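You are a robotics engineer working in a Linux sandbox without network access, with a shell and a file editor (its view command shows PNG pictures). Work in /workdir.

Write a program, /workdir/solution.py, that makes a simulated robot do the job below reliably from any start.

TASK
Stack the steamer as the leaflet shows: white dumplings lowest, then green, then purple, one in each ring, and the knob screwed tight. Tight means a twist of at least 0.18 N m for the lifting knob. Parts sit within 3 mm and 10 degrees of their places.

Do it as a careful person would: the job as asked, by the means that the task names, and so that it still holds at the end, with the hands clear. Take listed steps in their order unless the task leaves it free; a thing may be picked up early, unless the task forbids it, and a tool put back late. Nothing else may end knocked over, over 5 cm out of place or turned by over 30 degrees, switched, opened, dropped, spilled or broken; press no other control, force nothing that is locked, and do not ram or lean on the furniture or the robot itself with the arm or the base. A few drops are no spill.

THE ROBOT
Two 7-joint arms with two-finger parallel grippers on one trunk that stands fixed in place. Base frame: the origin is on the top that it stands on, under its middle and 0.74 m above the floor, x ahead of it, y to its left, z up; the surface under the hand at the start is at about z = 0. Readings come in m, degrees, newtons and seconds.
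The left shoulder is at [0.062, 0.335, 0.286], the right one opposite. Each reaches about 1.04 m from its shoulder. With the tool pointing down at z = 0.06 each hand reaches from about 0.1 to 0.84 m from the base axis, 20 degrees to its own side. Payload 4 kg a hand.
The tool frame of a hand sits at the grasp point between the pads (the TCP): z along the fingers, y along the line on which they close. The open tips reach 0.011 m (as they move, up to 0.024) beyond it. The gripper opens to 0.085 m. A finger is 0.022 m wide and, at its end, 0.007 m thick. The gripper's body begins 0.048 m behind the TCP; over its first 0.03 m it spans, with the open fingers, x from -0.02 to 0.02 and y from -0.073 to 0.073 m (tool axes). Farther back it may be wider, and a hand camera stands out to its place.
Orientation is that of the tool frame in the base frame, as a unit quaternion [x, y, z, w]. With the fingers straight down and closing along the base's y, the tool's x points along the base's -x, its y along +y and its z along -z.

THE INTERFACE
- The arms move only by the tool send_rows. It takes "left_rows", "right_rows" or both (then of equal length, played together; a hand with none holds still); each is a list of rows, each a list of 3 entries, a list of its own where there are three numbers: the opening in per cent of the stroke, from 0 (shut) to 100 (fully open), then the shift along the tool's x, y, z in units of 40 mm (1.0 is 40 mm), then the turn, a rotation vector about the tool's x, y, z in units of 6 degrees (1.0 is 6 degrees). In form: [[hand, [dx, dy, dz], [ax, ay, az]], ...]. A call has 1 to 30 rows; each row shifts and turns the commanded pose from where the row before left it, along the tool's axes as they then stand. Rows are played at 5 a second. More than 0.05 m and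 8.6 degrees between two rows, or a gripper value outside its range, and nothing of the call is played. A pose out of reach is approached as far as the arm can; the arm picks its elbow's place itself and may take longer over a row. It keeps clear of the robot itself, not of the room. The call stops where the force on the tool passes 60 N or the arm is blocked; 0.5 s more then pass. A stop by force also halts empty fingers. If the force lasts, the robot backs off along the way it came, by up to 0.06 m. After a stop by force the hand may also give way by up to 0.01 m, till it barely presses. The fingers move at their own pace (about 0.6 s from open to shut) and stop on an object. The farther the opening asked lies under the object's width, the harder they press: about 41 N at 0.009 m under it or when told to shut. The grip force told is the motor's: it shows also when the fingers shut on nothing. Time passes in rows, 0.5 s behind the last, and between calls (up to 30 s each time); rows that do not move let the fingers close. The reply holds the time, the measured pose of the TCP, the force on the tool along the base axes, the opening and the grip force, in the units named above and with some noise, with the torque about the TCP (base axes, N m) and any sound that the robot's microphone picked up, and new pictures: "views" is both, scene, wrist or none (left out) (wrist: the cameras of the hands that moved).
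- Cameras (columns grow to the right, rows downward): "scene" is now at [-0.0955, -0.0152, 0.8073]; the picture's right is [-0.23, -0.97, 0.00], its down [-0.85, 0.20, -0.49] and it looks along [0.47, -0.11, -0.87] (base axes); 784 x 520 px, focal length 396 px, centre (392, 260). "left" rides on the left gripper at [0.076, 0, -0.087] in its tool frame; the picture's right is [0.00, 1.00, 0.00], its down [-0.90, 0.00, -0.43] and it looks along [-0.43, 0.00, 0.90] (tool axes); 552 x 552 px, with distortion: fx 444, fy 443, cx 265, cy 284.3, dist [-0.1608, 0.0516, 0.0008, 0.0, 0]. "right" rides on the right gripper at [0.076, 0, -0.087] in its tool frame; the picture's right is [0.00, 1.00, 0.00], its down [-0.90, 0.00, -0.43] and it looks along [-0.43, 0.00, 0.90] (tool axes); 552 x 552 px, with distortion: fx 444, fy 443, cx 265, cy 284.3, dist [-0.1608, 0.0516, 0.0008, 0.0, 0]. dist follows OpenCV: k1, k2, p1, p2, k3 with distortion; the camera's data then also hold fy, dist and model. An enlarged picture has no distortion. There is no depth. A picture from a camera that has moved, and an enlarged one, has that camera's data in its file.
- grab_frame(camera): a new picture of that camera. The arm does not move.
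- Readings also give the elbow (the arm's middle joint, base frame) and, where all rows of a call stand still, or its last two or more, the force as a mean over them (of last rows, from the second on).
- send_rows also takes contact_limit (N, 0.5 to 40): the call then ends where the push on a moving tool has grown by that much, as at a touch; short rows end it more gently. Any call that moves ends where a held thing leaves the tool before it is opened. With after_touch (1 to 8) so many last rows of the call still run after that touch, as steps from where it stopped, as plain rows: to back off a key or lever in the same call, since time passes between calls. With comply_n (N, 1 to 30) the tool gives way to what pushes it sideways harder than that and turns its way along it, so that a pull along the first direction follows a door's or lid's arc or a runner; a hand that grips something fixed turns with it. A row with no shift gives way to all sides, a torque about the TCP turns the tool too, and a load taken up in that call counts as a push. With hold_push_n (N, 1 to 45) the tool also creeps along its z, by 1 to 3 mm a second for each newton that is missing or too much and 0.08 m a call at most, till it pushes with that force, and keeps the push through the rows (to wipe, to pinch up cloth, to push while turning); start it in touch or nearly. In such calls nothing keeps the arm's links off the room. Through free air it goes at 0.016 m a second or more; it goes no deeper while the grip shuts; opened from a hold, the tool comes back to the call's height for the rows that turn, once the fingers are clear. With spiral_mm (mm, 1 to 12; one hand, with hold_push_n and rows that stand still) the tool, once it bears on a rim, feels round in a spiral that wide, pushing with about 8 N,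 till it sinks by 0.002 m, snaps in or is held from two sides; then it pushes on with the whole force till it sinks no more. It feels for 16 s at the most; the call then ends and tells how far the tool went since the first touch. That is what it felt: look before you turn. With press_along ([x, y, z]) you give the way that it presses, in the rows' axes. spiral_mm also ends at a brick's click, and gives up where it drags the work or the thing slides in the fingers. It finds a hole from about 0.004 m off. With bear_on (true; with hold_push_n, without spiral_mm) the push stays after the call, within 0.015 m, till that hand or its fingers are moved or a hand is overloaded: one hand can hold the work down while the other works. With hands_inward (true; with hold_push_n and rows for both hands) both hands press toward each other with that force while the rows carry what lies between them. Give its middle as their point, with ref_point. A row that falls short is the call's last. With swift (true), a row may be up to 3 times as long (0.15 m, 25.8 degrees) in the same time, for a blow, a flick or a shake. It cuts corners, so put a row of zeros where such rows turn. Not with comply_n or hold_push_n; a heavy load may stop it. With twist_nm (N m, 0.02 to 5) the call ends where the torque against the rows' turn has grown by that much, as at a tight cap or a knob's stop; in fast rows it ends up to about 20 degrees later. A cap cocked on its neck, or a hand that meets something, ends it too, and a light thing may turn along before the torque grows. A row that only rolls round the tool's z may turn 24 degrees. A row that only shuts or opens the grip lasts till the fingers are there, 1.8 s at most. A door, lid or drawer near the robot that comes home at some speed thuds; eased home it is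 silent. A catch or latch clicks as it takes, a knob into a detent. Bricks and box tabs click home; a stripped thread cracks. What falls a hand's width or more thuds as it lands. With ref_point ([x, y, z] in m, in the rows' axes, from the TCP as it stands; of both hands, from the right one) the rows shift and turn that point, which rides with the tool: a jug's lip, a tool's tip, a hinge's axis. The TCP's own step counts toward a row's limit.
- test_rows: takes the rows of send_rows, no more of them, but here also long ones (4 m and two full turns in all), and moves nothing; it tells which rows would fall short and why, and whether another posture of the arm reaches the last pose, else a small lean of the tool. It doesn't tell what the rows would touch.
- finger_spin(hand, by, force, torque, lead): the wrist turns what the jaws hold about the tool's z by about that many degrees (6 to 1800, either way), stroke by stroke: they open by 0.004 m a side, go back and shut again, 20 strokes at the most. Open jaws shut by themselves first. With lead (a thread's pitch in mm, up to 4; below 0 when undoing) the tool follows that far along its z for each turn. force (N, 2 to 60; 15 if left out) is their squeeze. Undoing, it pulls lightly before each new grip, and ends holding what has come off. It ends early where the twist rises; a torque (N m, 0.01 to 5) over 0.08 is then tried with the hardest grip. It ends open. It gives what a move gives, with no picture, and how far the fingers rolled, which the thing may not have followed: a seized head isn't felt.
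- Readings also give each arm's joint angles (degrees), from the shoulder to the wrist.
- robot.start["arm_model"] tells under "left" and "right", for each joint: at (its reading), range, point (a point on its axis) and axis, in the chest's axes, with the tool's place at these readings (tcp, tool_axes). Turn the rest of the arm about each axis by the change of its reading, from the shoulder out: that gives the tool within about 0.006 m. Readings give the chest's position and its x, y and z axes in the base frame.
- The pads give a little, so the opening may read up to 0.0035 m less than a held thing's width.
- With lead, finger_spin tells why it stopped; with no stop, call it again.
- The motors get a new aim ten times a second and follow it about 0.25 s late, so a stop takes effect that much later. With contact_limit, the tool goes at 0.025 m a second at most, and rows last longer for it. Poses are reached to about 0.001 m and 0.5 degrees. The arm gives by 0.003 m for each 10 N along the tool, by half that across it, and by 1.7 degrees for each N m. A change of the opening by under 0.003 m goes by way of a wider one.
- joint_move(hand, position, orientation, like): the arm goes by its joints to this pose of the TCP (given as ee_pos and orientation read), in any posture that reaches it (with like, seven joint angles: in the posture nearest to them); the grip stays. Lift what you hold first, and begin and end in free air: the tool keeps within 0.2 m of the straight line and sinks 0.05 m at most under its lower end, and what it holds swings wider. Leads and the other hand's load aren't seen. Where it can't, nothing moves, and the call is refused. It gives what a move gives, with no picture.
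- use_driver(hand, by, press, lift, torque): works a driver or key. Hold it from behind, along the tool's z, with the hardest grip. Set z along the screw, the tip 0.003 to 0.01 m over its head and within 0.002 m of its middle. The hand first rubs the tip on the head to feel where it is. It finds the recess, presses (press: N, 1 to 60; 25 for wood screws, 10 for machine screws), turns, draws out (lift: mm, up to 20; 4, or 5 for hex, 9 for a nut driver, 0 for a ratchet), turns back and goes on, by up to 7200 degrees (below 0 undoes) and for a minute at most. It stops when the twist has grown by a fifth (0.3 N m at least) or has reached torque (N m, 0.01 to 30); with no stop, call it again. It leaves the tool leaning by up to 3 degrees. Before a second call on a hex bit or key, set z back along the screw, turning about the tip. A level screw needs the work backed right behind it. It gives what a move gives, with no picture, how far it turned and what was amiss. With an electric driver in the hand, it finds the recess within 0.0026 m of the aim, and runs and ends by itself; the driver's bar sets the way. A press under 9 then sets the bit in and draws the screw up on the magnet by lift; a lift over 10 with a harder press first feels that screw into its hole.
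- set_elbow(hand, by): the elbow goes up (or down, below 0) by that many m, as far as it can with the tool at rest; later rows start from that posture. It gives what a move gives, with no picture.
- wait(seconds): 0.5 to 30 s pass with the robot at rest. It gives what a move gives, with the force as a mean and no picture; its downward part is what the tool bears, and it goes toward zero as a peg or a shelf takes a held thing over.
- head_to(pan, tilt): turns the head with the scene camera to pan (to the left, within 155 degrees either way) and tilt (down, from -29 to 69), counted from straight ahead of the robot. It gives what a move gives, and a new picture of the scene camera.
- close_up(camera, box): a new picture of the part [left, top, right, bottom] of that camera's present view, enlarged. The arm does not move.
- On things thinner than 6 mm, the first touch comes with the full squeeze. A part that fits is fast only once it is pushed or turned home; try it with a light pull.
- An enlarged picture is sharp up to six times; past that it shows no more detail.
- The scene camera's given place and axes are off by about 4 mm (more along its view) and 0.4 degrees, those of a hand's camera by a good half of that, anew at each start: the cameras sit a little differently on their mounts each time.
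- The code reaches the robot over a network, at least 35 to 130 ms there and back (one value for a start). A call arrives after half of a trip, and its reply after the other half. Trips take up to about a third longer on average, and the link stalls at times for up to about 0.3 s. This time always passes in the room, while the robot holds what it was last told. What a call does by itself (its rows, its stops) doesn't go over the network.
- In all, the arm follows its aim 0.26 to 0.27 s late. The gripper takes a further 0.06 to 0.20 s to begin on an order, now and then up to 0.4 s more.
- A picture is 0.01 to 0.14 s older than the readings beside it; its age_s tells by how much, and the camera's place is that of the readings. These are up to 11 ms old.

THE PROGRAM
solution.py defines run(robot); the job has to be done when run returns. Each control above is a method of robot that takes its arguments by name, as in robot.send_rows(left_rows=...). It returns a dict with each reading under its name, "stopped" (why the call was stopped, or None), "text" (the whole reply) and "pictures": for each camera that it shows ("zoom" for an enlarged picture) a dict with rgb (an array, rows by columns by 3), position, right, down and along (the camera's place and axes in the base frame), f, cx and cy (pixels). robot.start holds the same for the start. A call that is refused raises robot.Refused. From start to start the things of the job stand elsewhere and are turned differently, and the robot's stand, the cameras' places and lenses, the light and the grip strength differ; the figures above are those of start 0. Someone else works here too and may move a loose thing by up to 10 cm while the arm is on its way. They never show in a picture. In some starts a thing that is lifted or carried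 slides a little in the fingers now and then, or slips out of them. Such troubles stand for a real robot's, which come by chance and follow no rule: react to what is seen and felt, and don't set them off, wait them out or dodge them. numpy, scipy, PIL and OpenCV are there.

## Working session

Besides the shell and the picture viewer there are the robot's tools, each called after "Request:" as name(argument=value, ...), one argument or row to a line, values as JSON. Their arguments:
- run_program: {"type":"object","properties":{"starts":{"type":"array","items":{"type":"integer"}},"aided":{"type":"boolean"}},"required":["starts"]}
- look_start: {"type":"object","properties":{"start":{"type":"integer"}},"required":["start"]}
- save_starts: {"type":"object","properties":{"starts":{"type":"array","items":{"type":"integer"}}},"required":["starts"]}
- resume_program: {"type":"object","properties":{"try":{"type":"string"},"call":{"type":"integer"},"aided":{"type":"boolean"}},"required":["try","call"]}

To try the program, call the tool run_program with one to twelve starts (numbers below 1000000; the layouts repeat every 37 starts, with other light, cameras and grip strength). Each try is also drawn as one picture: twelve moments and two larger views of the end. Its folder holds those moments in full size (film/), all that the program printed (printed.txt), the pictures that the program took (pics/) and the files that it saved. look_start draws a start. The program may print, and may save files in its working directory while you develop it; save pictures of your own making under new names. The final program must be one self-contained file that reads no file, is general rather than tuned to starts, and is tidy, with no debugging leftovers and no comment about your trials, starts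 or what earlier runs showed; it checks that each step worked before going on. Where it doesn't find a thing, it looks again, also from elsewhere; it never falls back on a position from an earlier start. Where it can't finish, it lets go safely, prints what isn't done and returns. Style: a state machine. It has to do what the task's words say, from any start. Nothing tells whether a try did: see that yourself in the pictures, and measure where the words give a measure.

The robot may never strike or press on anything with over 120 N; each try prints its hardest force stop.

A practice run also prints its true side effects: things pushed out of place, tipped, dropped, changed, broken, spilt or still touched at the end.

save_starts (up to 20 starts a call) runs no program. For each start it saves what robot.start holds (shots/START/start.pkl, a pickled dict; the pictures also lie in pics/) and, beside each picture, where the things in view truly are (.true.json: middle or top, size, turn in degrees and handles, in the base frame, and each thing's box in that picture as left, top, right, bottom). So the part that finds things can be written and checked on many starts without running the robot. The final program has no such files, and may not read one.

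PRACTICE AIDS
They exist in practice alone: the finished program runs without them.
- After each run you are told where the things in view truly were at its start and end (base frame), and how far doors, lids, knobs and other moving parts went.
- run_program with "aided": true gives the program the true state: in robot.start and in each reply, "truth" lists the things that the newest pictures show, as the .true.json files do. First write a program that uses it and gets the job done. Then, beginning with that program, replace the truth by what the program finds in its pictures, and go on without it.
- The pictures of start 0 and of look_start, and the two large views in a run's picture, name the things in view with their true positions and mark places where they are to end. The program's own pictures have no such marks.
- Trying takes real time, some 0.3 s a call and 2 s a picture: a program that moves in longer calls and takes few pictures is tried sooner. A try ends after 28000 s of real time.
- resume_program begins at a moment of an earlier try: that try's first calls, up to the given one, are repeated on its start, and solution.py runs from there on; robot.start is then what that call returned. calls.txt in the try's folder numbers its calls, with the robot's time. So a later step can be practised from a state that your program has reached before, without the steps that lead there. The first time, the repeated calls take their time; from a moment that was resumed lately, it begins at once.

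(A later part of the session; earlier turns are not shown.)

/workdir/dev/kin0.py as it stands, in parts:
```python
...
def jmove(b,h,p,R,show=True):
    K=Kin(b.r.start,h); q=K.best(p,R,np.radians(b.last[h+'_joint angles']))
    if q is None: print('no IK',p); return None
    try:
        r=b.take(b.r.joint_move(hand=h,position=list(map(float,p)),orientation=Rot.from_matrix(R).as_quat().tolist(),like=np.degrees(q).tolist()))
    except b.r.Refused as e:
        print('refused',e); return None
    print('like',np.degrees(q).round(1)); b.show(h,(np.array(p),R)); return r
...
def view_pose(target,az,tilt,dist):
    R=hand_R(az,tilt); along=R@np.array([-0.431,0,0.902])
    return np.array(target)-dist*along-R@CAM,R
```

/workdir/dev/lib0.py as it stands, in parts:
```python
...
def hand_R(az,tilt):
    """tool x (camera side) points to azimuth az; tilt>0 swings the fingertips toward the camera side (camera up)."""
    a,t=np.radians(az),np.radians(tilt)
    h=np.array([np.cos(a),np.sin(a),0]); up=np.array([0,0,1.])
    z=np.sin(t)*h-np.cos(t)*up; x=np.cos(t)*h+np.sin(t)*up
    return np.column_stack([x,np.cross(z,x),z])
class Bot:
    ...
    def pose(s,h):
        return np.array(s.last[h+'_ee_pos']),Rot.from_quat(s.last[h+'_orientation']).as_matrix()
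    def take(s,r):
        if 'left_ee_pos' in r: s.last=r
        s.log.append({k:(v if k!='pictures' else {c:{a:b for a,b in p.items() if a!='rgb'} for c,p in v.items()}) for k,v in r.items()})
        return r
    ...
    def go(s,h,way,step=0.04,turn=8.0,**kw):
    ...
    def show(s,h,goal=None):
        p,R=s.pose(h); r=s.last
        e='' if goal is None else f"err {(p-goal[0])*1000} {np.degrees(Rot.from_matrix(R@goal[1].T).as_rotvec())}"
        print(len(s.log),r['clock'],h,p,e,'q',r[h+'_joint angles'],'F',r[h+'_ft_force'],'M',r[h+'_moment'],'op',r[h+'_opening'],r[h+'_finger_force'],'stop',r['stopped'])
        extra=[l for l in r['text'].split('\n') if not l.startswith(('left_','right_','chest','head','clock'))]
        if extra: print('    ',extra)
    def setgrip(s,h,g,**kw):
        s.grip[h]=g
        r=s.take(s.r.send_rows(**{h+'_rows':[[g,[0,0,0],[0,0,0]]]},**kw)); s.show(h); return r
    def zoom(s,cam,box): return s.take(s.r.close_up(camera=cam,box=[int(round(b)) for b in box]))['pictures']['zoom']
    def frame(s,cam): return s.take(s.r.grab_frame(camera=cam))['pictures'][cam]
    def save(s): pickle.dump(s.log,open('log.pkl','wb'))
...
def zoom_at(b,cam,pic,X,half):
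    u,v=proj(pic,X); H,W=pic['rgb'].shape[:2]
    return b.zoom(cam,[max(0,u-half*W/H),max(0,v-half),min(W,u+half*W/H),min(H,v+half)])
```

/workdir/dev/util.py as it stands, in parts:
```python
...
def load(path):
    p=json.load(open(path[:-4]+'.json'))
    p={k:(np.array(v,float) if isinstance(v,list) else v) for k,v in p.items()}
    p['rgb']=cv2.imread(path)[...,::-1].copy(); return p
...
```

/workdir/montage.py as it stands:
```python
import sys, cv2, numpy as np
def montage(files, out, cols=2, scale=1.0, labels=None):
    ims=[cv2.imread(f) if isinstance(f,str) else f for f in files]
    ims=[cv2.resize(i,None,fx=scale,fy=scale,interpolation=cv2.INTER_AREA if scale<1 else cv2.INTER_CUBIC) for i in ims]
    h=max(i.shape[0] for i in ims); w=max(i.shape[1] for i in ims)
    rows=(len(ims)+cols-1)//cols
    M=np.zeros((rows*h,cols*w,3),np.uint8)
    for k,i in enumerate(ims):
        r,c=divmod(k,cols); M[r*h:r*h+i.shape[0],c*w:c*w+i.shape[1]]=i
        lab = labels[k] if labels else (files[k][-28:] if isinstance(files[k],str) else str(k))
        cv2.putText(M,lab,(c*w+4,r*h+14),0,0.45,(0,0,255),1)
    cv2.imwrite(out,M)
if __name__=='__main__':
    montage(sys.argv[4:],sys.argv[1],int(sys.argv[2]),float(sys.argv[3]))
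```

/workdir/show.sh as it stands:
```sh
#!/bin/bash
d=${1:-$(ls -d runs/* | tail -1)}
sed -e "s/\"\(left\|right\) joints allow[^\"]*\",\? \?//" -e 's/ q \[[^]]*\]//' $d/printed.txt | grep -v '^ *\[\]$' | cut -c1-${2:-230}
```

```bash
cd /workdir; cat > dev/e7.py <<'E'
def ray(p,uv):
    uv=np.atleast_2d(np.array(uv,float))
    K=np.array([[p['f'],0,p['cx']],[0,p.get('fy',p['f']),p['cy']],[0,0,1]])
    n=cv2.undistortPoints(uv[:,None],K,np.array(p.get('dist',np.zeros(5)),float))[:,0]
    return n[:,:1]*p['right']+n[:,1:]*p['down']+p['along']
def red(p,z):
    c=p['rgb'].astype(float)+4; m=(np.log(c[...,0]/c[...,1])>0.75).astype('u1')
    n,l,st,ce=cv2.connectedComponentsWithStats(m); i=1+np.argmax(st[1:,4]); r=ray(p,ce[i])[0]
    return np.array(p['position'])+r*(z-p['position'][2])/r[2]
def run(robot):
    b=Bot(robot); up=np.array([0,0,1.]); h='left'
    k=red(robot.start['pictures']['scene'],0.012); print('knob',k)
    st=np.array([t for t in robot.start['truth'] if 'stand' in t['name']][0]['centre'])
    R=hand_R(-40,0); p0=np.array([0.3,0.1,0.25])
    jmove(b,h,p0,R)
    for i in range(10):
        d=[(1,0,0),(0,1,0),(-1,0,0),(0,-1,0),(0,0,0)][i%5]
        r=b.take(robot.send_rows(left_rows=[[100,list(d),[0,0,0]]])); p,Q=b.pose(h)
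        print('drift',d,(R.T@(p-p0))*1000,np.degrees(Rot.from_matrix(R.T@Q).as_rotvec()))
    for d in (0.5,0.5,1,1,-2,0,0):
        r=b.take(robot.send_rows(left_rows=[[100,[d/40,0,0],[0,0,0]]])); p,Q=b.pose(h)
        print('tiny',d,(R.T@(p-p0))*1000,np.degrees(Rot.from_matrix(R.T@Q).as_rotvec()))
    for rows in ([[100,[0,0,2],[0,0,0]]],[[100,[0,0,2],[0,0,0]],[100,[25,0,0],[0,0,0]]],[[100,[-7.8,-0.5,4],[0,0,0]]]):
        r=robot.test_rows(left_rows=rows); print('TEST',{k:v for k,v in r.items() if k!='pictures'})
    p,Q=view_pose(k,-40,25.5,0.2); r=b.go(h,[(p,Q)],views='wrist'); k=red(r['pictures'][h],0.015); print('knob',k)
    zoom_at(b,h,r['pictures'][h],k,60)
    p,Q=view_pose(k,-75,80,0.22); r=b.go(h,[(p+0.05*up,Q),(p,Q)],views='wrist'); zoom_at(b,h,r['pictures'][h],k,60)
    g=np.array([k[0],k[1],0.0265]); b.grip[h]=60
    b.go(h,[(g+0.12*up,R),(g+0.05*up,R)],views='wrist')
    b.go(h,[(g,R)],step=0.01,contact_limit=6); b.setgrip(h,0,views='wrist')
    r=b.go(h,[(g+0.23*up,R)],views='wrist'); pic=r['pictures'][h]
    T=np.array([st[0],st[1],0.186+0.0265])
    r=b.go(h,[(T+0.03*up,R)],views='both'); b.go(h,[(T+0.01*up,R)],step=0.01)
    pp,QQ=view_pose(T-0.025*up,60,100,0.25); jmove(b,'right',pp,QQ); pic=b.frame('right'); zoom_at(b,'right',pic,T-0.025*up,50)
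    b.go(h,[(T-0.008*up,R)],step=0.001,contact_limit=3); zoom_at(b,'right',pic,T-0.025*up,50)
    for i in range(4):
        r=b.take(robot.finger_spin(hand=h,by=1080,lead=1,torque=0.25,force=20)); b.show(h); zoom_at(b,'right',pic,T-0.025*up,50)
        if i==0: print(list(r.keys()))
    b.save(); print('.'*1500)
E
cat dev/lib0.py dev/kin0.py dev/e7.py > solution.py
```

```text
(no output)
```

Request:
run_program(
  starts=[0],
  aided=true,
)

```text
start 0: the program crashed; ended at 40 s after 33 calls; force stops 0; side effects: ds knob is still touched; picture: runs/010_start0/film.png
truly, at the start (base frame, m): steamer stand middle [0.334, -0.107, 0.093], turned 169.0 degrees; steaming plate middle [0.466, 0.262, 0.013], turned -70.0 degrees; white dumpling middle [0.131, -0.131, 0.015], turned 96.0 degrees; white dumpling middle [0.39, -0.513, 0.015], turned -65.0 degrees; white dumpling middle [0.334, -0.258, 0.019], turned -141.0 degrees; white dumpling middle [0.56, -0.396, 0.015], turned 139.0 degrees; spacer sleeve middle [0.474, -0.07, 0.016], turned 18.0 degrees; steaming plate middle [0.466, 0.096, 0.013], turned -35.0 degrees; green dumpling middle [0.177, -0.338, 0.015], turned -18.0 degrees; green dumpling middle [0.525, -0.163, 0.015], turned -148.0 degrees; green dumpling middle [0.388, -0.427, 0.019], turned 103.0 degrees; green dumpling middle [0.446, -0.244, 0.019], turned 26.0 degrees; spacer sleeve middle [0.19, 0.137, 0.016], turned 124.0 degrees; steaming plate middle [0.3, 0.262, 0.013], turned -90.0 degrees; purple dumpling middle [0.269, -0.519, 0.015], turned -163.0 degrees; purple dumpling middle [0.123, -0.198, 0.015], turned 117.0 degrees
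truly, at the end (base frame, m): steamer stand middle [0.334, -0.107, 0.093], turned 169.0 degrees; steaming plate middle [0.466, 0.262, 0.013], turned -70.0 degrees; white dumpling middle [0.131, -0.131, 0.015], turned 96.0 degrees; white dumpling middle [0.39, -0.513, 0.015], turned -65.0 degrees; white dumpling middle [0.334, -0.258, 0.019], turned -141.0 degrees; white dumpling middle [0.56, -0.396, 0.015], turned 139.0 degrees; spacer sleeve middle [0.474, -0.07, 0.016], turned 18.0 degrees; steaming plate middle [0.466, 0.096, 0.013], turned -35.0 degrees; green dumpling middle [0.177, -0.338, 0.015], turned -18.0 degrees; green dumpling middle [0.388, -0.427, 0.019], turned 103.0 degrees; green dumpling middle [0.446, -0.244, 0.019], turned 26.0 degrees; spacer sleeve middle [0.19, 0.137, 0.016], turned 124.0 degrees; steaming plate middle [0.3, 0.262, 0.013], turned -90.0 degrees; purple dumpling middle [0.269, -0.519, 0.015], turned -163.0 degrees; purple dumpling middle [0.123, -0.198, 0.015], turned 117.0 degrees; purple dumpling middle [0.457, -0.542, 0.015], turned -4.0 degrees
9.5, 133.6, 61.7, 27.1, -96.3] F [0.3, 1.3, 0.2] M [-0.03, 0.02, 0.02] op 0.0509 0.1 stop None
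     ["left joints allow a turn about the tool's z of: [290.0, -210.0]"]
25 33.7 left [0.1394 0.0444 0.0275]  q [45.3, 39.5, -39.6, 133.7, 61.7, 27.1, -96.3] F [0.1, -0.2, 0.4] M [0.02, 0.06, -0.02] op 0.0351 40.9 stop None
     ["left joints allow a turn about the tool's z of: [290.0, -210.0]"]
26 35.6 left [0.1382 0.0484 0.2561] err [-0.7722  2.3521 -0.4   ] [-0.1077  0.0392  0.3764] q [3.1, 17.2, -86.1, 113.6, 18.8, 66.2, -57.0] F [-0.2, -1.3, -0.7] M [0.03, 0.03, -0.01] op 0.0351 40.7 stop None
     ["left joints allow a turn about the tool's z of: [290.0, -130.0]"]
27 37.8 left [ 0.3344 -0.109   0.2425] err [ 0.4 -2.   0. ] [ 0.0978 -0.4014 -0.2403] q [27.7, 44.4, -61.7, 75.0, 38.8, 82.3, -46.7] F [0.4, -0.3, -0.2] M [0.0, 0.0, 0.04] op 0.0351 40.3 stop None
     ["left joints allow a turn about the tool's z of: [240.0, -150.0]"]
28 39.1 left [ 0.333  -0.1075  0.2223] err [-1.  -0.5 -0.2] [0.1861 0.1762 0.2297] q [27.5, 45.4, -60.8, 77.2, 39.0, 79.7, -47.7] F [0.9, 0.1, 0.5] M [0.02, 0.01, -0.03] op 0.0351 40.4 stop None
     ["left joints allow a turn about the tool's z of: [240.0, -200.0]"]
no IK [ 0.263  -0.2299  0.1947]
Traceback (most recent call last):
  File "solution.py", line 141, in run
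    pp,QQ=view_pose(T-0.025*up,60,100,0.25); jmove(b,'right',pp,QQ); pic=b.frame('right'); zoom_at(b,'right',pic,T-0.025*up,50)
                                                                                           ~~~~~~~^^^^^^^^^^^^^^^^^^^^^^^^^^^^^
  File "solution.py", line 60, in zoom_at
    return b.zoom(cam,[max(0,u-half*W/H),max(0,v-half),min(W,u+half*W/H),min(H,v+half)])
           ~~~~~~^^^^^^^^^^^^^^^^^^^^^^^^^^^^^^^^^^^^^^^^^^^^^^^^^^^^^^^^^^^^^^^^^^^^^^^
  File "solution.py", line 49, in zoom
    def zoom(s,cam,box): return s.take(s.r.close_up(camera=cam,box=[int(round(b)) for b in box]))['pictures']['zoom']
                                       ~~~~~~~~~~~~^^^^^^^^^^^^^^^^^^^^^^^^^^^^^^^^^^^^^^^^^^^^^
Refused: 1532 is not a number from 0 to 552
```

```bash
cd /workdir; ./show.sh runs/010_start0 700 | head -34; ls runs/010_start0/pics/*.png; python3 montage.py tmp/m1.png 3 0.8 runs/010_start0/pics/*zoom.png $(ls runs/010_start0/pics/*left.png | tail -4)
```

```text
knob [0.1418 0.0523 0.012 ]
like [ 11.8   9.9 -36.6 109.1   6.6  63.1 -11. ]
1 7.8 left [0.3001 0.1    0.2497] err [ 0.1  0.  -0.3] [ 0.1077 -0.0392  0.1219] F [-0.7, -0.2, 0.0] M [0.01, -0.01, -0.01] op 0.0851 0.1 stop None
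drift (1, 0, 0) [40.0619 -0.328   0.8   ] [ 0.0685 -0.1468 -0.0142]
drift (0, 1, 0) [39.4407 39.2249  0.8   ] [ 0.2546  0.0293 -0.1219]
drift (-1, 0, 0) [ 0.3553 40.5611  0.    ] [ 0.186   0.1761 -0.0142]
drift (0, -1, 0) [-0.0793 -0.7167  1.    ] [ 0.      0.     -0.0142]
drift (0, 0, 0) [ 0.3584 -0.0396  1.2   ] [ 0.1077 -0.0392 -0.0142]
drift (1, 0, 0) [40.5734 -0.4962  1.1   ] [ 0.0685 -0.1468 -0.0142]
drift (0, 1, 0) [40.5061 40.0279  1.1   ] [ 0.2545  0.0293 -0.0142]
drift (-1, 0, 0) [ 1.8231 39.1989  0.4   ] [ 0.1861  0.1762 -0.1219]
drift (0, -1, 0) [ 0.3064 -0.2571  0.6   ] [ 0.0392  0.1077 -0.0142]
drift (0, 0, 0) [ 0.8576 -0.0669  0.9   ] [ 0.1077 -0.0392 -0.0142]
tiny 0.5 [ 0.9342 -0.1312  0.1   ] [ 0.1077 -0.0392 -0.0142]
tiny 0.5 [ 1.7646 -0.6974  0.    ] [ 0.1077 -0.0392 -0.0142]
tiny 1 [2.3061 0.4147 0.1   ] [ 0.2545  0.0293 -0.0142]
tiny 1 [ 3.1487 -0.2924  0.    ] [ 0.1077 -0.0392 -0.0142]
tiny -2 [ 0.781  -0.0027  0.4   ] [ 0.1077 -0.0392 -0.0142]
tiny 0 [0.9862 0.0863 0.3   ] [ 0.1077 -0.0392 -0.0142]
tiny 0 [0.9219 0.0097 0.3   ] [ 0.1077 -0.0392 -0.0142]
TEST {'stopped': None, 'text': 'every row is in reach', 'every row is in reach': '', 'truth': [{'name': 'steamer stand', 'centre': [0.334, -0.107, 0.093], 'size': [0.148, 0.148, 0.186], 'yaw': 169.0, 'tilt': 0, 'foot_top_z': [0.0, 0.186]}, {'name': 'steaming plate', 'centre': [0.466, 0.262, 0.013], 'size': [0.144, 0.144, 0.017], 'yaw': -70.0, 'tilt': 0, 'foot_top_z': [0.004, 0.021]}, {'name': 'white dumpling', 'centre': [0.131, -0.131, 0.015], 'size': [0.04, 0.04, 0.03], 'yaw': 96.0, 'tilt': 0, 'foot_top_z': [0.0, 0.03]}, {'name': 'white dumpling', 'centre': [0.39, -0.513, 0.015], 'size': [0.04, 0.04, 0.03], 'yaw': -65.0, 'tilt': 0, 'foot_top_z': [0.0, 0.03]}, {'name': 'white dumpling', 'cen
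TEST {'stopped': None, 'text': 'left hand would fall short: row 2 (row 2: joint 4 at its end (1 is at the shoulder); short by 0.622 m and 0.0 degrees; no clear posture reaches the last pose from here)', 'left hand would fall short': 'row 2 (row 2: joint 4 at its end (1 is at the shoulder); short by 0.622 m and 0.0 degrees; no clear posture reaches the last pose from here)', 'truth': [{'name': 'steamer stand', 'centre': [0.334, -0.107, 0.093], 'size': [0.148, 0.148, 0.186], 'yaw': 169.0, 'tilt': 0, 'foot_top_z': [0.0, 0.186]}, {'name': 'steaming plate', 'centre': [0.466, 0.262, 0.013], 'size': [0.144, 0.144, 0.017], 'yaw': -70.0, 'tilt': 0, 'foot_top_z': [0.004, 0.021]}, {'name': 'white dumpl
TEST {'stopped': None, 'text': 'left hand would fall short: row 1 (row 1: joint 4 at its end (1 is at the shoulder); short by 0.15 m and 0.0 degrees; no clear posture reaches the last pose from here)', 'left hand would fall short': 'row 1 (row 1: joint 4 at its end (1 is at the shoulder); short by 0.15 m and 0.0 degrees; no clear posture reaches the last pose from here)', 'truth': [{'name': 'steamer stand', 'centre': [0.334, -0.107, 0.093], 'size': [0.148, 0.148, 0.186], 'yaw': 169.0, 'tilt': 0, 'foot_top_z': [0.0, 0.186]}, {'name': 'steaming plate', 'centre': [0.466, 0.262, 0.013], 'size': [0.144, 0.144, 0.017], 'yaw': -70.0, 'tilt': 0, 'foot_top_z': [0.004, 0.021]}, {'name': 'white dumplin
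19 26.3 left [0.1624 0.079  0.1381] err [44.398   6.7243 37.4073] [3.9557 4.7201 0.2643] F [-0.1, -0.9, 0.0] M [0.01, 0.01, 0.0] op 0.0851 0.1 stop None
     ['left hand out of reach, approached as far as the arm can: row 5 (row 5: joint 4 at its end (1 is at the shoulder); short by 0.019 m and 2.0 degrees)', ]
knob [0.139 0.046 0.015]
21 27.3 left [0.1624 0.0791 0.1381] err [ 50.9865 -69.7987  85.2146] [51.8397 33.1823 31.8729] F [-0.1, 0.2, -0.2] M [0.02, -0.02, 0.0] op 0.0851 0.1 stop None
     ['left hand out of reach, approached as far as the arm can: row 1 (row 1: joint 4 at its end (1 is at the shoulder); short by 0.011 m and 8.0 degrees)', ]
23 29.2 left [0.1384 0.0462 0.0761] err [-0.5722  0.1521 -0.4   ] [ 0.2937  0.137  -0.2403] F [-0.1, 0.6, 0.0] M [-0.06, 0.01, -0.04] op 0.0509 0.0 stop None
24 31.9 left [0.1394 0.0445 0.0272] err [ 0.4278 -1.5479  0.7   ] [-0.1762  0.1861 -0.2403] F [0.3, 1.3, 0.2] M [-0.03, 0.02, 0.02] op 0.0509 0.1 stop None
25 33.7 left [0.1394 0.0444 0.0275]  F [0.1, -0.2, 0.4] M [0.02, 0.06, -0.02] op 0.0351 40.9 stop None
26 35.6 left [0.1382 0.0484 0.2561] err [-0.7722  2.3521 -0.4   ] [-0.1077  0.0392  0.3764] F [-0.2, -1.3, -0.7] M [0.03, 0.03, -0.01] op 0.0351 40.7 stop None
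27 37.8 left [ 0.3344 -0.109   0.2425] err [ 0.4 -2.   0. ] [ 0.0978 -0.4014 -0.2403] F [0.4, -0.3, -0.2] M [0.0, 0.0, 0.04] op 0.0351 40.3 stop None
28 39.1 left [ 0.333  -0.1075  0.2223] err [-1.  -0.5 -0.2] [0.1861 0.1762 0.2297] F [0.9, 0.1, 0.5] M [0.02, 0.01, -0.03] op 0.0351 40.4 stop None
runs/010_start0/pics/000_left.png
runs/010_start0/pics/000_right.png
runs/010_start0/pics/000_scene.png
runs/010_start0/pics/025_left.png
runs/010_start0/pics/027_zoom.png
runs/010_start0/pics/028_left.png
runs/010_start0/pics/029_zoom.png
runs/010_start0/pics/030_left.png
runs/010_start0/pics/033_left.png
runs/010_start0/pics/034_left.png
runs/010_start0/pics/035_left.png
runs/010_start0/pics/035_scene.png
runs/010_start0/pics/037_right.png
```

View /workdir/tmp/m1.png

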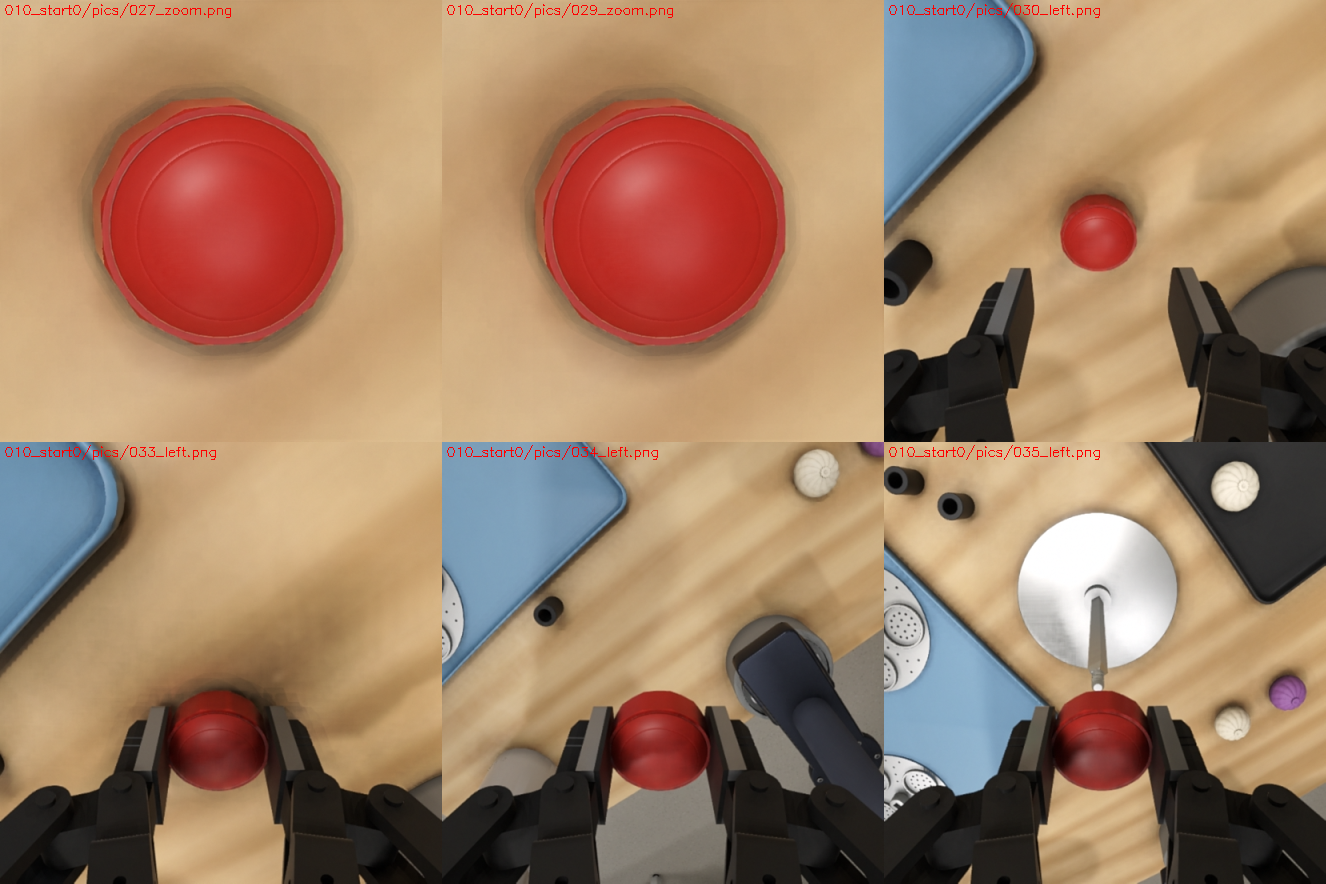

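```bash
cd /workdir; tail -7 runs/010_start0/calls.txt; cat > dev/e8.py <<'E'
def run(robot):
    b=Bot(robot); up=np.array([0,0,1.]); h='left'; b.grip[h]=0
    import pickle
    print([k for k in robot.start])
    R=hand_R(-40,0); T=np.array([0.334,-0.107,0.186+0.0265])
    pp,QQ=view_pose(T-0.022*up,95,95,0.2); print(pp)
    b.go('right',[(pp+0.05*up,hand_R(140,40)),(pp,QQ)],views='wrist'); pic=b.frame('right'); zoom_at(b,'right',pic,T-0.022*up,70)
    b.go(h,[(T-0.008*up,R)],step=0.001,contact_limit=3); zoom_at(b,'right',pic,T-0.022*up,70)
    for i in range(4):
        r=b.take(robot.finger_spin(hand=h,by=1440,lead=1,torque=0.25,force=20)); b.show(h); zoom_at(b,'right',pic,T-0.022*up,70)
        if i==0: print(list(r.keys()))
    b.save(); print('.'*1500)
E
cat dev/lib0.py dev/kin0.py dev/e8.py > solution.py
```

```text
26 29.2 s send_rows
27 31.9 s send_rows
28 33.7 s send_rows
29 35.6 s send_rows
30 37.8 s send_rows
31 39.1 s send_rows
32 39.3 s grab_frame
```

Request:
resume_program(
  try="010_start0",
  call=32,
)

```text
start 0: the program ran to its end; ended at 256 s after 13 calls; force stops 0; side effects: none; picture: runs/011_start0/film.png
truly, at the start (base frame, m): steamer stand middle [0.334, -0.107, 0.093], turned 169.0 degrees; steaming plate middle [0.466, 0.262, 0.013], turned -70.0 degrees; white dumpling middle [0.131, -0.131, 0.015], turned 96.0 degrees; white dumpling middle [0.39, -0.513, 0.015], turned -65.0 degrees; white dumpling middle [0.334, -0.258, 0.019], turned -141.0 degrees; white dumpling middle [0.56, -0.396, 0.015], turned 139.0 degrees; spacer sleeve middle [0.474, -0.07, 0.016], turned 18.0 degrees; steaming plate middle [0.466, 0.096, 0.013], turned -35.0 degrees; green dumpling middle [0.177, -0.338, 0.015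], turned -18.0 degrees; green dumpling middle [0.525, -0.163, 0.015], turned -148.0 degrees; green dumpling middle [0.388, -0.427, 0.019], turned 103.0 degrees; green dumpling middle [0.446, -0.244, 0.019], turned 26.0 degrees; spacer sleeve middle [0.19, 0.137, 0.016], turned 124.0 degrees; steaming plate middle [0.3, 0.262, 0.013], turned -90.0 degrees; purple dumpling middle [0.269, -0.519, 0.015], turned -163.0 degrees; purple dumpling middle [0.123, -0.198, 0.015], turned 117.0 degrees
truly, at the end (base frame, m): steamer stand middle [0.335, -0.11, 0.093], turned 148.0 degrees; steaming plate middle [0.466, 0.262, 0.013], turned -70.0 degrees; white dumpling middle [0.131, -0.131, 0.015], turned 96.0 degrees; white dumpling middle [0.334, -0.258, 0.019], turned -141.0 degrees; white dumpling middle [0.56, -0.396, 0.015], turned 139.0 degrees; spacer sleeve middle [0.474, -0.07, 0.016], turned 18.0 degrees; steaming plate middle [0.466, 0.096, 0.013], turned -35.0 degrees; green dumpling middle [0.177, -0.338, 0.015], turned -18.0 degrees; green dumpling middle [0.525, -0.163, 0.015], turned -148.0 degrees; green dumpling middle [0.388, -0.427, 0.019], turned 103.0 degrees; green dumpling middle [0.446, -0.244, 0.019], turned 26.0 degrees; spacer sleeve middle [0.19, 0.137, 0.016], turned 124.0 degrees; steaming plate middle [0.3, 0.262, 0.013], turned -90.0 degrees; purple dumpling middle [0.123, -0.198, 0.015], turned 117.0 degrees; purple dumpling middle [0.502, -0.312, 0.019], turned 130.0 degrees; spacer sleeve middle [0.52, -0.051, 0.016], turned 24.0 degrees
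ce', 'left_joint angles', 'left_elbow', 'right_ee_pos', 'right_orientation', 'right_ft_force', 'right_mean force', 'right_moment', 'right_opening', 'right_finger_force', 'right_joint angles', 'right_elbow', 'chest position', 'chest axes', 'head pan, tilt', 'fingers rolled', 'strokes', 'pictures']
8 172.0 left [ 0.3336 -0.1085  0.2081]  q [26.6, 46.7, -62.5, 79.6, 41.9, 77.7, 170.2] F [-0.6, -0.1, 0.4] M [0.0, 0.02, -0.01] op 0.0502 0.0 stop None
     ['fingers rolled: 720.0', 'strokes: 5']
10 233.8 left [ 0.3349 -0.1102  0.207 ]  q [26.4, 46.8, -62.1, 79.3, 41.0, 77.1, 171.5] F [-0.5, 0.6, 0.1] M [-0.03, 0.02, -0.03] op 0.0502 0.0 stop None
     ['fingers rolled: 720.0', 'strokes: 5']
12 255.7 left [ 0.3346 -0.1107  0.2069]  q [45.7, 34.3, -20.3, 80.2, 11.9, 66.8, 21.6] F [-0.6, 0.3, -0.1] M [0.0, 0.01, 0.02] op 0.0502 0.0 stop the twist at the wrist rose to the torque asked for
     ['fingers rolled: 2.0', 'strokes: 2', 'stopped: the twist at the wrist rose to the torque asked for']
.........................................................................................................................................................................................................................................................................................................................................................................................................................................................................................................................................................................................................................................................................................................................................................................................................................................................................................................................................................................................................................................................................................................................................................................................................................................................................................................................................................................................................................................................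...................................................................................................
```

```bash
cd /workdir; ./show.sh runs/011_start0 330 | grep -v '^\.\.\.' | head -20; cat runs/011_start0/calls.txt | tail -14; python3 montage.py tmp/m1.png 4 0.65 $(ls runs/011_start0/pics/*right.png | tail -1) runs/011_start0/pics/*zoom.png
```

```text
['stopped', 'text', 'clock', 'left_ee_pos', 'left_orientation', 'left_ft_force', 'left_moment', 'left_opening', 'left_finger_force', 'left_joint angles', 'left_elbow', 'right_ee_pos', 'right_orientation', 'right_ft_force', 'right_moment', 'right_opening', 'right_finger_force', 'right_joint angles', 'right_elbow', 'chest position
[ 0.3422 -0.2006  0.1925]
1 41.8 right [ 0.3448 -0.2421  0.2495] err [  2.6131 -41.5239  56.9792] [-53.0622 -31.7173  44.3868] F [0.5, 0.2, -0.4] M [0.02, 0.04, 0.0] op 0.0854 0.1 stop None
     ['right hand out of reach, approached as far as the arm can: row 8 (row 8: the arm would meet the other arm; short by 0.005 m and 1.0 degrees)', ]
4 45.4 left [ 0.3346 -0.1069  0.2118] err [0.6 0.1 7.3] [0.0783 0.2152 0.2686] F [0.6, -0.2, -0.8] M [-0.01, -0.01, -0.02] op 0.035 40.5 stop stopped in row 14 (left hand): the force on the tool changed by as much as was asked; the commanded pose now lies on the row's line, as far along as the tool got
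     ["stopped in row 14 (left hand): the force on the tool changed by as much as was asked; the commanded pose now lies on the row's line, as far along as the tool got"]
6 110.5 left [ 0.3329 -0.1065  0.21  ]  F [-0.2, 0.0, 0.2] M [0.0, 0.0, -0.01] op 0.0525 0.0 stop None
     ['fingers rolled: 940.0', 'strokes: 6']
['stopped', 'text', 'clock', 'left_ee_pos', 'left_orientation', 'left_ft_force', 'left_mean force', 'left_moment', 'left_opening', 'left_finger_force', 'left_joint angles', 'left_elbow', 'right_ee_pos', 'right_orientation', 'right_ft_force', 'right_mean force', 'right_moment', 'right_opening', 'right_finger_force', 'right_joint 
8 172.0 left [ 0.3336 -0.1085  0.2081]  F [-0.6, -0.1, 0.4] M [0.0, 0.02, -0.01] op 0.0502 0.0 stop None
     ['fingers rolled: 720.0', 'strokes: 5']
10 233.8 left [ 0.3349 -0.1102  0.207 ]  F [-0.5, 0.6, 0.1] M [-0.03, 0.02, -0.03] op 0.0502 0.0 stop None
     ['fingers rolled: 720.0', 'strokes: 5']
12 255.7 left [ 0.3346 -0.1107  0.2069]  F [-0.6, 0.3, -0.1] M [0.0, 0.01, 0.02] op 0.0502 0.0 stop the twist at the wrist rose to the torque asked for
     ['fingers rolled: 2.0', 'strokes: 2', 'stopped: the twist at the wrist rose to the torque asked for']
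32 39.3 s grab_frame
33 41.8 s send_rows
34 41.9 s grab_frame
35 42.0 s close_up
36 45.4 s send_rows
37 45.6 s close_up
38 110.5 s finger_spin
39 110.7 s close_up
40 172.0 s finger_spin
41 172.1 s close_up
42 233.8 s finger_spin
43 233.9 s close_up
44 255.7 s finger_spin
45 255.8 s close_up
```

View /workdir/tmp/m1.png

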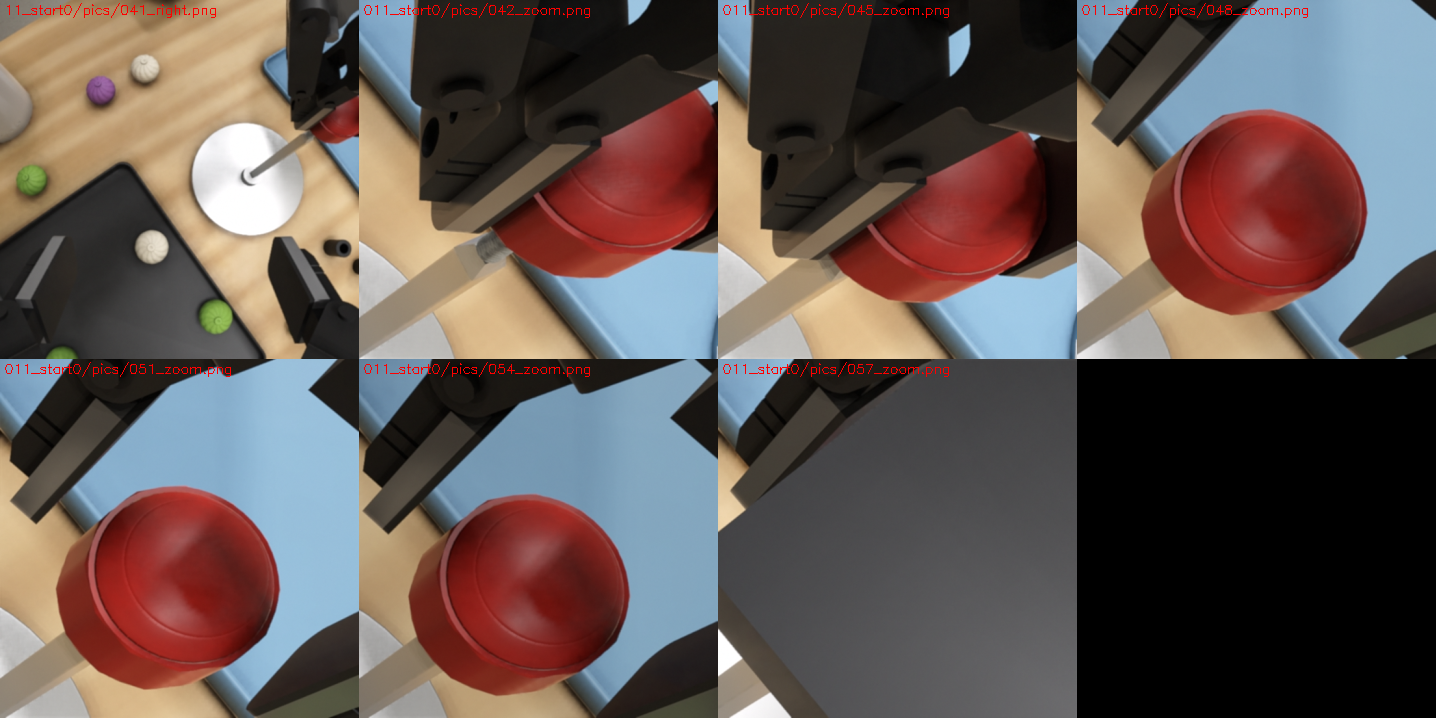

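```bash
cd /workdir; cat runs/010_start0/pics/025_left.json; echo; cat runs/010_start0/pics/027_zoom.json; echo; python3 - <<'E'
import pickle,numpy as np
np.set_printoptions(precision=3,suppress=True,linewidth=200)
for s in range(20):
    st=pickle.load(open(f'/workdir/shots/{s}/start.pkl','rb'))
    print(s,st['left_ee_pos'],np.array(st['left_joint angles']).round().astype(int),st['right_ee_pos'],np.array(st['right_joint angles']).round().astype(int))
print({k:(v if k!='rgb' else v.dtype) for k,v in st['pictures']['left'].items()})
print(st['arm_model']['left'])
import cv2,glob
print([cv2.imread(f).shape for f in glob.glob('/workdir/runs/00[234]*/pics/*zoom.png')][:14])
E
```

```text
{"position": [0.1949, 0.0528, 0.2459], "right": [-0.6394, -0.7688, -0.001], "down": [-0.7645, 0.6357, 0.1066], "along": [-0.0814, 0.0689, -0.9943], "f": 444.0, "cx": 265.0, "cy": 284.3, "fy": 443.0, "dist": [-0.1608, 0.0516, 0.0008, 0.0, 0], "model": "radial", "age_s": 0.041}
{"position": [0.1949, 0.0529, 0.2458], "right": [-0.6394, -0.7688, -0.001], "down": [-0.7645, 0.6357, 0.1068], "along": [-0.0815, 0.069, -0.9943], "f": 1991.9, "cx": -80.8, "cy": 157.6, "age_s": 0.025}
0 [0.4599, -0.0122, 0.359] [ 22  35 -40  55  22  96 126] [0.3552, -0.5316, 0.2927] [ -11    8   27  101   -4   72 -141]
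1 [0.3747, -0.038, 0.249] [ 38  28 -17  82   8  71 124] [0.4573, -0.4974, 0.3015] [   9   20   45   88  -15   78 -142]
2 [0.543, -0.0234, 0.2834] [ 32  43 -12  48   8  90 140] [0.3798, -0.4991, 0.3516] [   0    7   32   92   -4   82 -147]
3 [0.5429, -0.027, 0.2906] [ 33  43  -9  46   6  91 141] [0.451, -0.6389, 0.2968] [ -24   27   24   74  -11   81 -133]
4 [0.3931, 0.239, 0.3479] [ -44   35 -100   92   34   93  124] [0.4438, -0.1201, 0.3068] [  3  22 -38  84  14  79 139]
5 [0.4315, 0.1591, 0.343] [ -2  17 -36  84  10  83 146] [0.3988, -0.2287, 0.2856] [-16  11 -39 101   7  70 156]
6 [0.3973, 0.2315, 0.3448] [-26  10 -50  92   8  81 156] [0.4403, -0.1326, 0.3298] [  0  20 -39  82  13  82 140]
7 [0.4463, 0.1103, 0.2493] [  7  25 -33  90  14  69 137] [0.4569, -0.2943, 0.3347] [-44  33 -83  86  32  90 142]
8 [0.4593, 0.2904, 0.3004] [-40  28 -70  91  27  80 148] [0.4412, -0.129, 0.2653] [  2  23 -36  90  14  71 139]
9 [0.4234, 0.4236, 0.2592] [  18   14   40  103  -10   67 -154] [0.3738, -0.042, 0.3537] [ 42  16   0  80   0  85 138]
10 [0.4226, 0.1812, 0.3266] [ -2  14 -32  89   7  79 150] [0.4948, -0.2253, 0.2729] [-24  34 -63  86  30  79 139]
11 [0.4518, -0.0862, 0.2542] [ 51  38   9  61  -6  81 137] [0.4051, -0.4477, 0.2986] [  16   10   42  100   -7   73 -153]
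12 [0.5425, -0.0316, 0.3173] [ 33  44 -11  39   8  97 140] [0.4212, -0.5099, 0.3579] [   7   14   45   84  -10   86 -142]
13 [0.4002, 0.2261, 0.3319] [-27  12 -53  94  10  79 153] [0.4511, -0.0894, 0.2981] [ 12  24 -30  81  12  78 138]
14 [0.5365, 0.0862, 0.2729] [ 12  35 -28  67  16  81 142] [0.3789, -0.2608, 0.3486] [121 -30  75  98  29  90 132]
15 [0.4506, 0.0919, 0.286] [ 14  24 -27  83  11  76 139] [0.4395, -0.3197, 0.2937] [-128  -47  -75   95  -46   97 -128]
16 [0.4583, 0.0372, 0.2527] [ 24  29 -20  80  10  73 135] [0.4748, -0.357, 0.3207] [  38   21   60   88  -18   82 -157]
17 [0.5434, -0.0059, 0.3033] [ 32  41  -8  48   5  92 143] [0.3762, -0.5146, 0.3359] [  -2    8   33   94   -4   80 -144]
18 [0.4589, -0.0275, 0.359] [ 27  35 -33  53  18  96 127] [0.3934, -0.4881, 0.3537] [   3    8   34   90   -4   83 -149]
19 [0.455, 0.0649, 0.2629] [ 20  27 -22  82  10  73 138] [0.4164, -0.3498, 0.3365] [113 -32  82  96  32  89 147]
{'position': array([0.378, 0.064, 0.35 ]), 'right': array([0.001, 1.   , 0.001]), 'down': array([ 0.902, -0.001,  0.431]), 'along': array([ 0.431,  0.   , -0.902]), 'f': 444.0, 'cx': 265.0, 'cy': 284.3, 'fy': 443.0, 'dist': array([-0.161,  0.052,  0.001,  0.   ,  0.   ]), 'model': 'radial', 'age_s': 0.046, 'rgb': dtype('uint8')}
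{'at': [19.49, 26.65, -22.2, 82.28, 10.21, 73.06, 137.47], 'range': [[-175.0, 175.0], [-126.0, 126.0], [-175.0, 175.0], [2.0, 145.0], [-175.0, 175.0], [-117.0, 117.0], [-175.0, 175.0]], 'point': [[0.06, 0.33, -0.1283], [0.0618, 0.3351, 0.0], [0.1529, 0.3096, 0.1881], [0.2378, 0.2733, 0.3772], [0.3808, 0.1336, 0.3175], [0.4553, 0.065, 0.2866], [0.4552, 0.0649, 0.1192]], 'axis': [[0.0, 0.0, -1.0], [0.3337, 0.9427, 0.0], [0.4228, -0.1497, 0.8938], [0.6273, 0.7601, -0.1695], [0.7049, -0.6467, -0.2914], [0.6761, 0.7368, 0.0001], [0.0, 0.0001, -1.0]], 'slides': [False, False, False, False, False, False, False], 'tcp': [0.4552, 0.0649, -0.0229], 'tool_axes': [[-1.0, 0.0001, 0.0], [0.0001, 1.0, 0.0001], [0.0, 0.0001, -1.0]]}
[(520, 784, 3), (520, 784, 3), (520, 784, 3), (552, 552, 3), (520, 784, 3), (552, 552, 3), (520, 784, 3), (520, 784, 3), (520, 784, 3), (520, 784, 3), (520, 784, 3), (520, 784, 3), (520, 784, 3), (520, 784, 3)]
```

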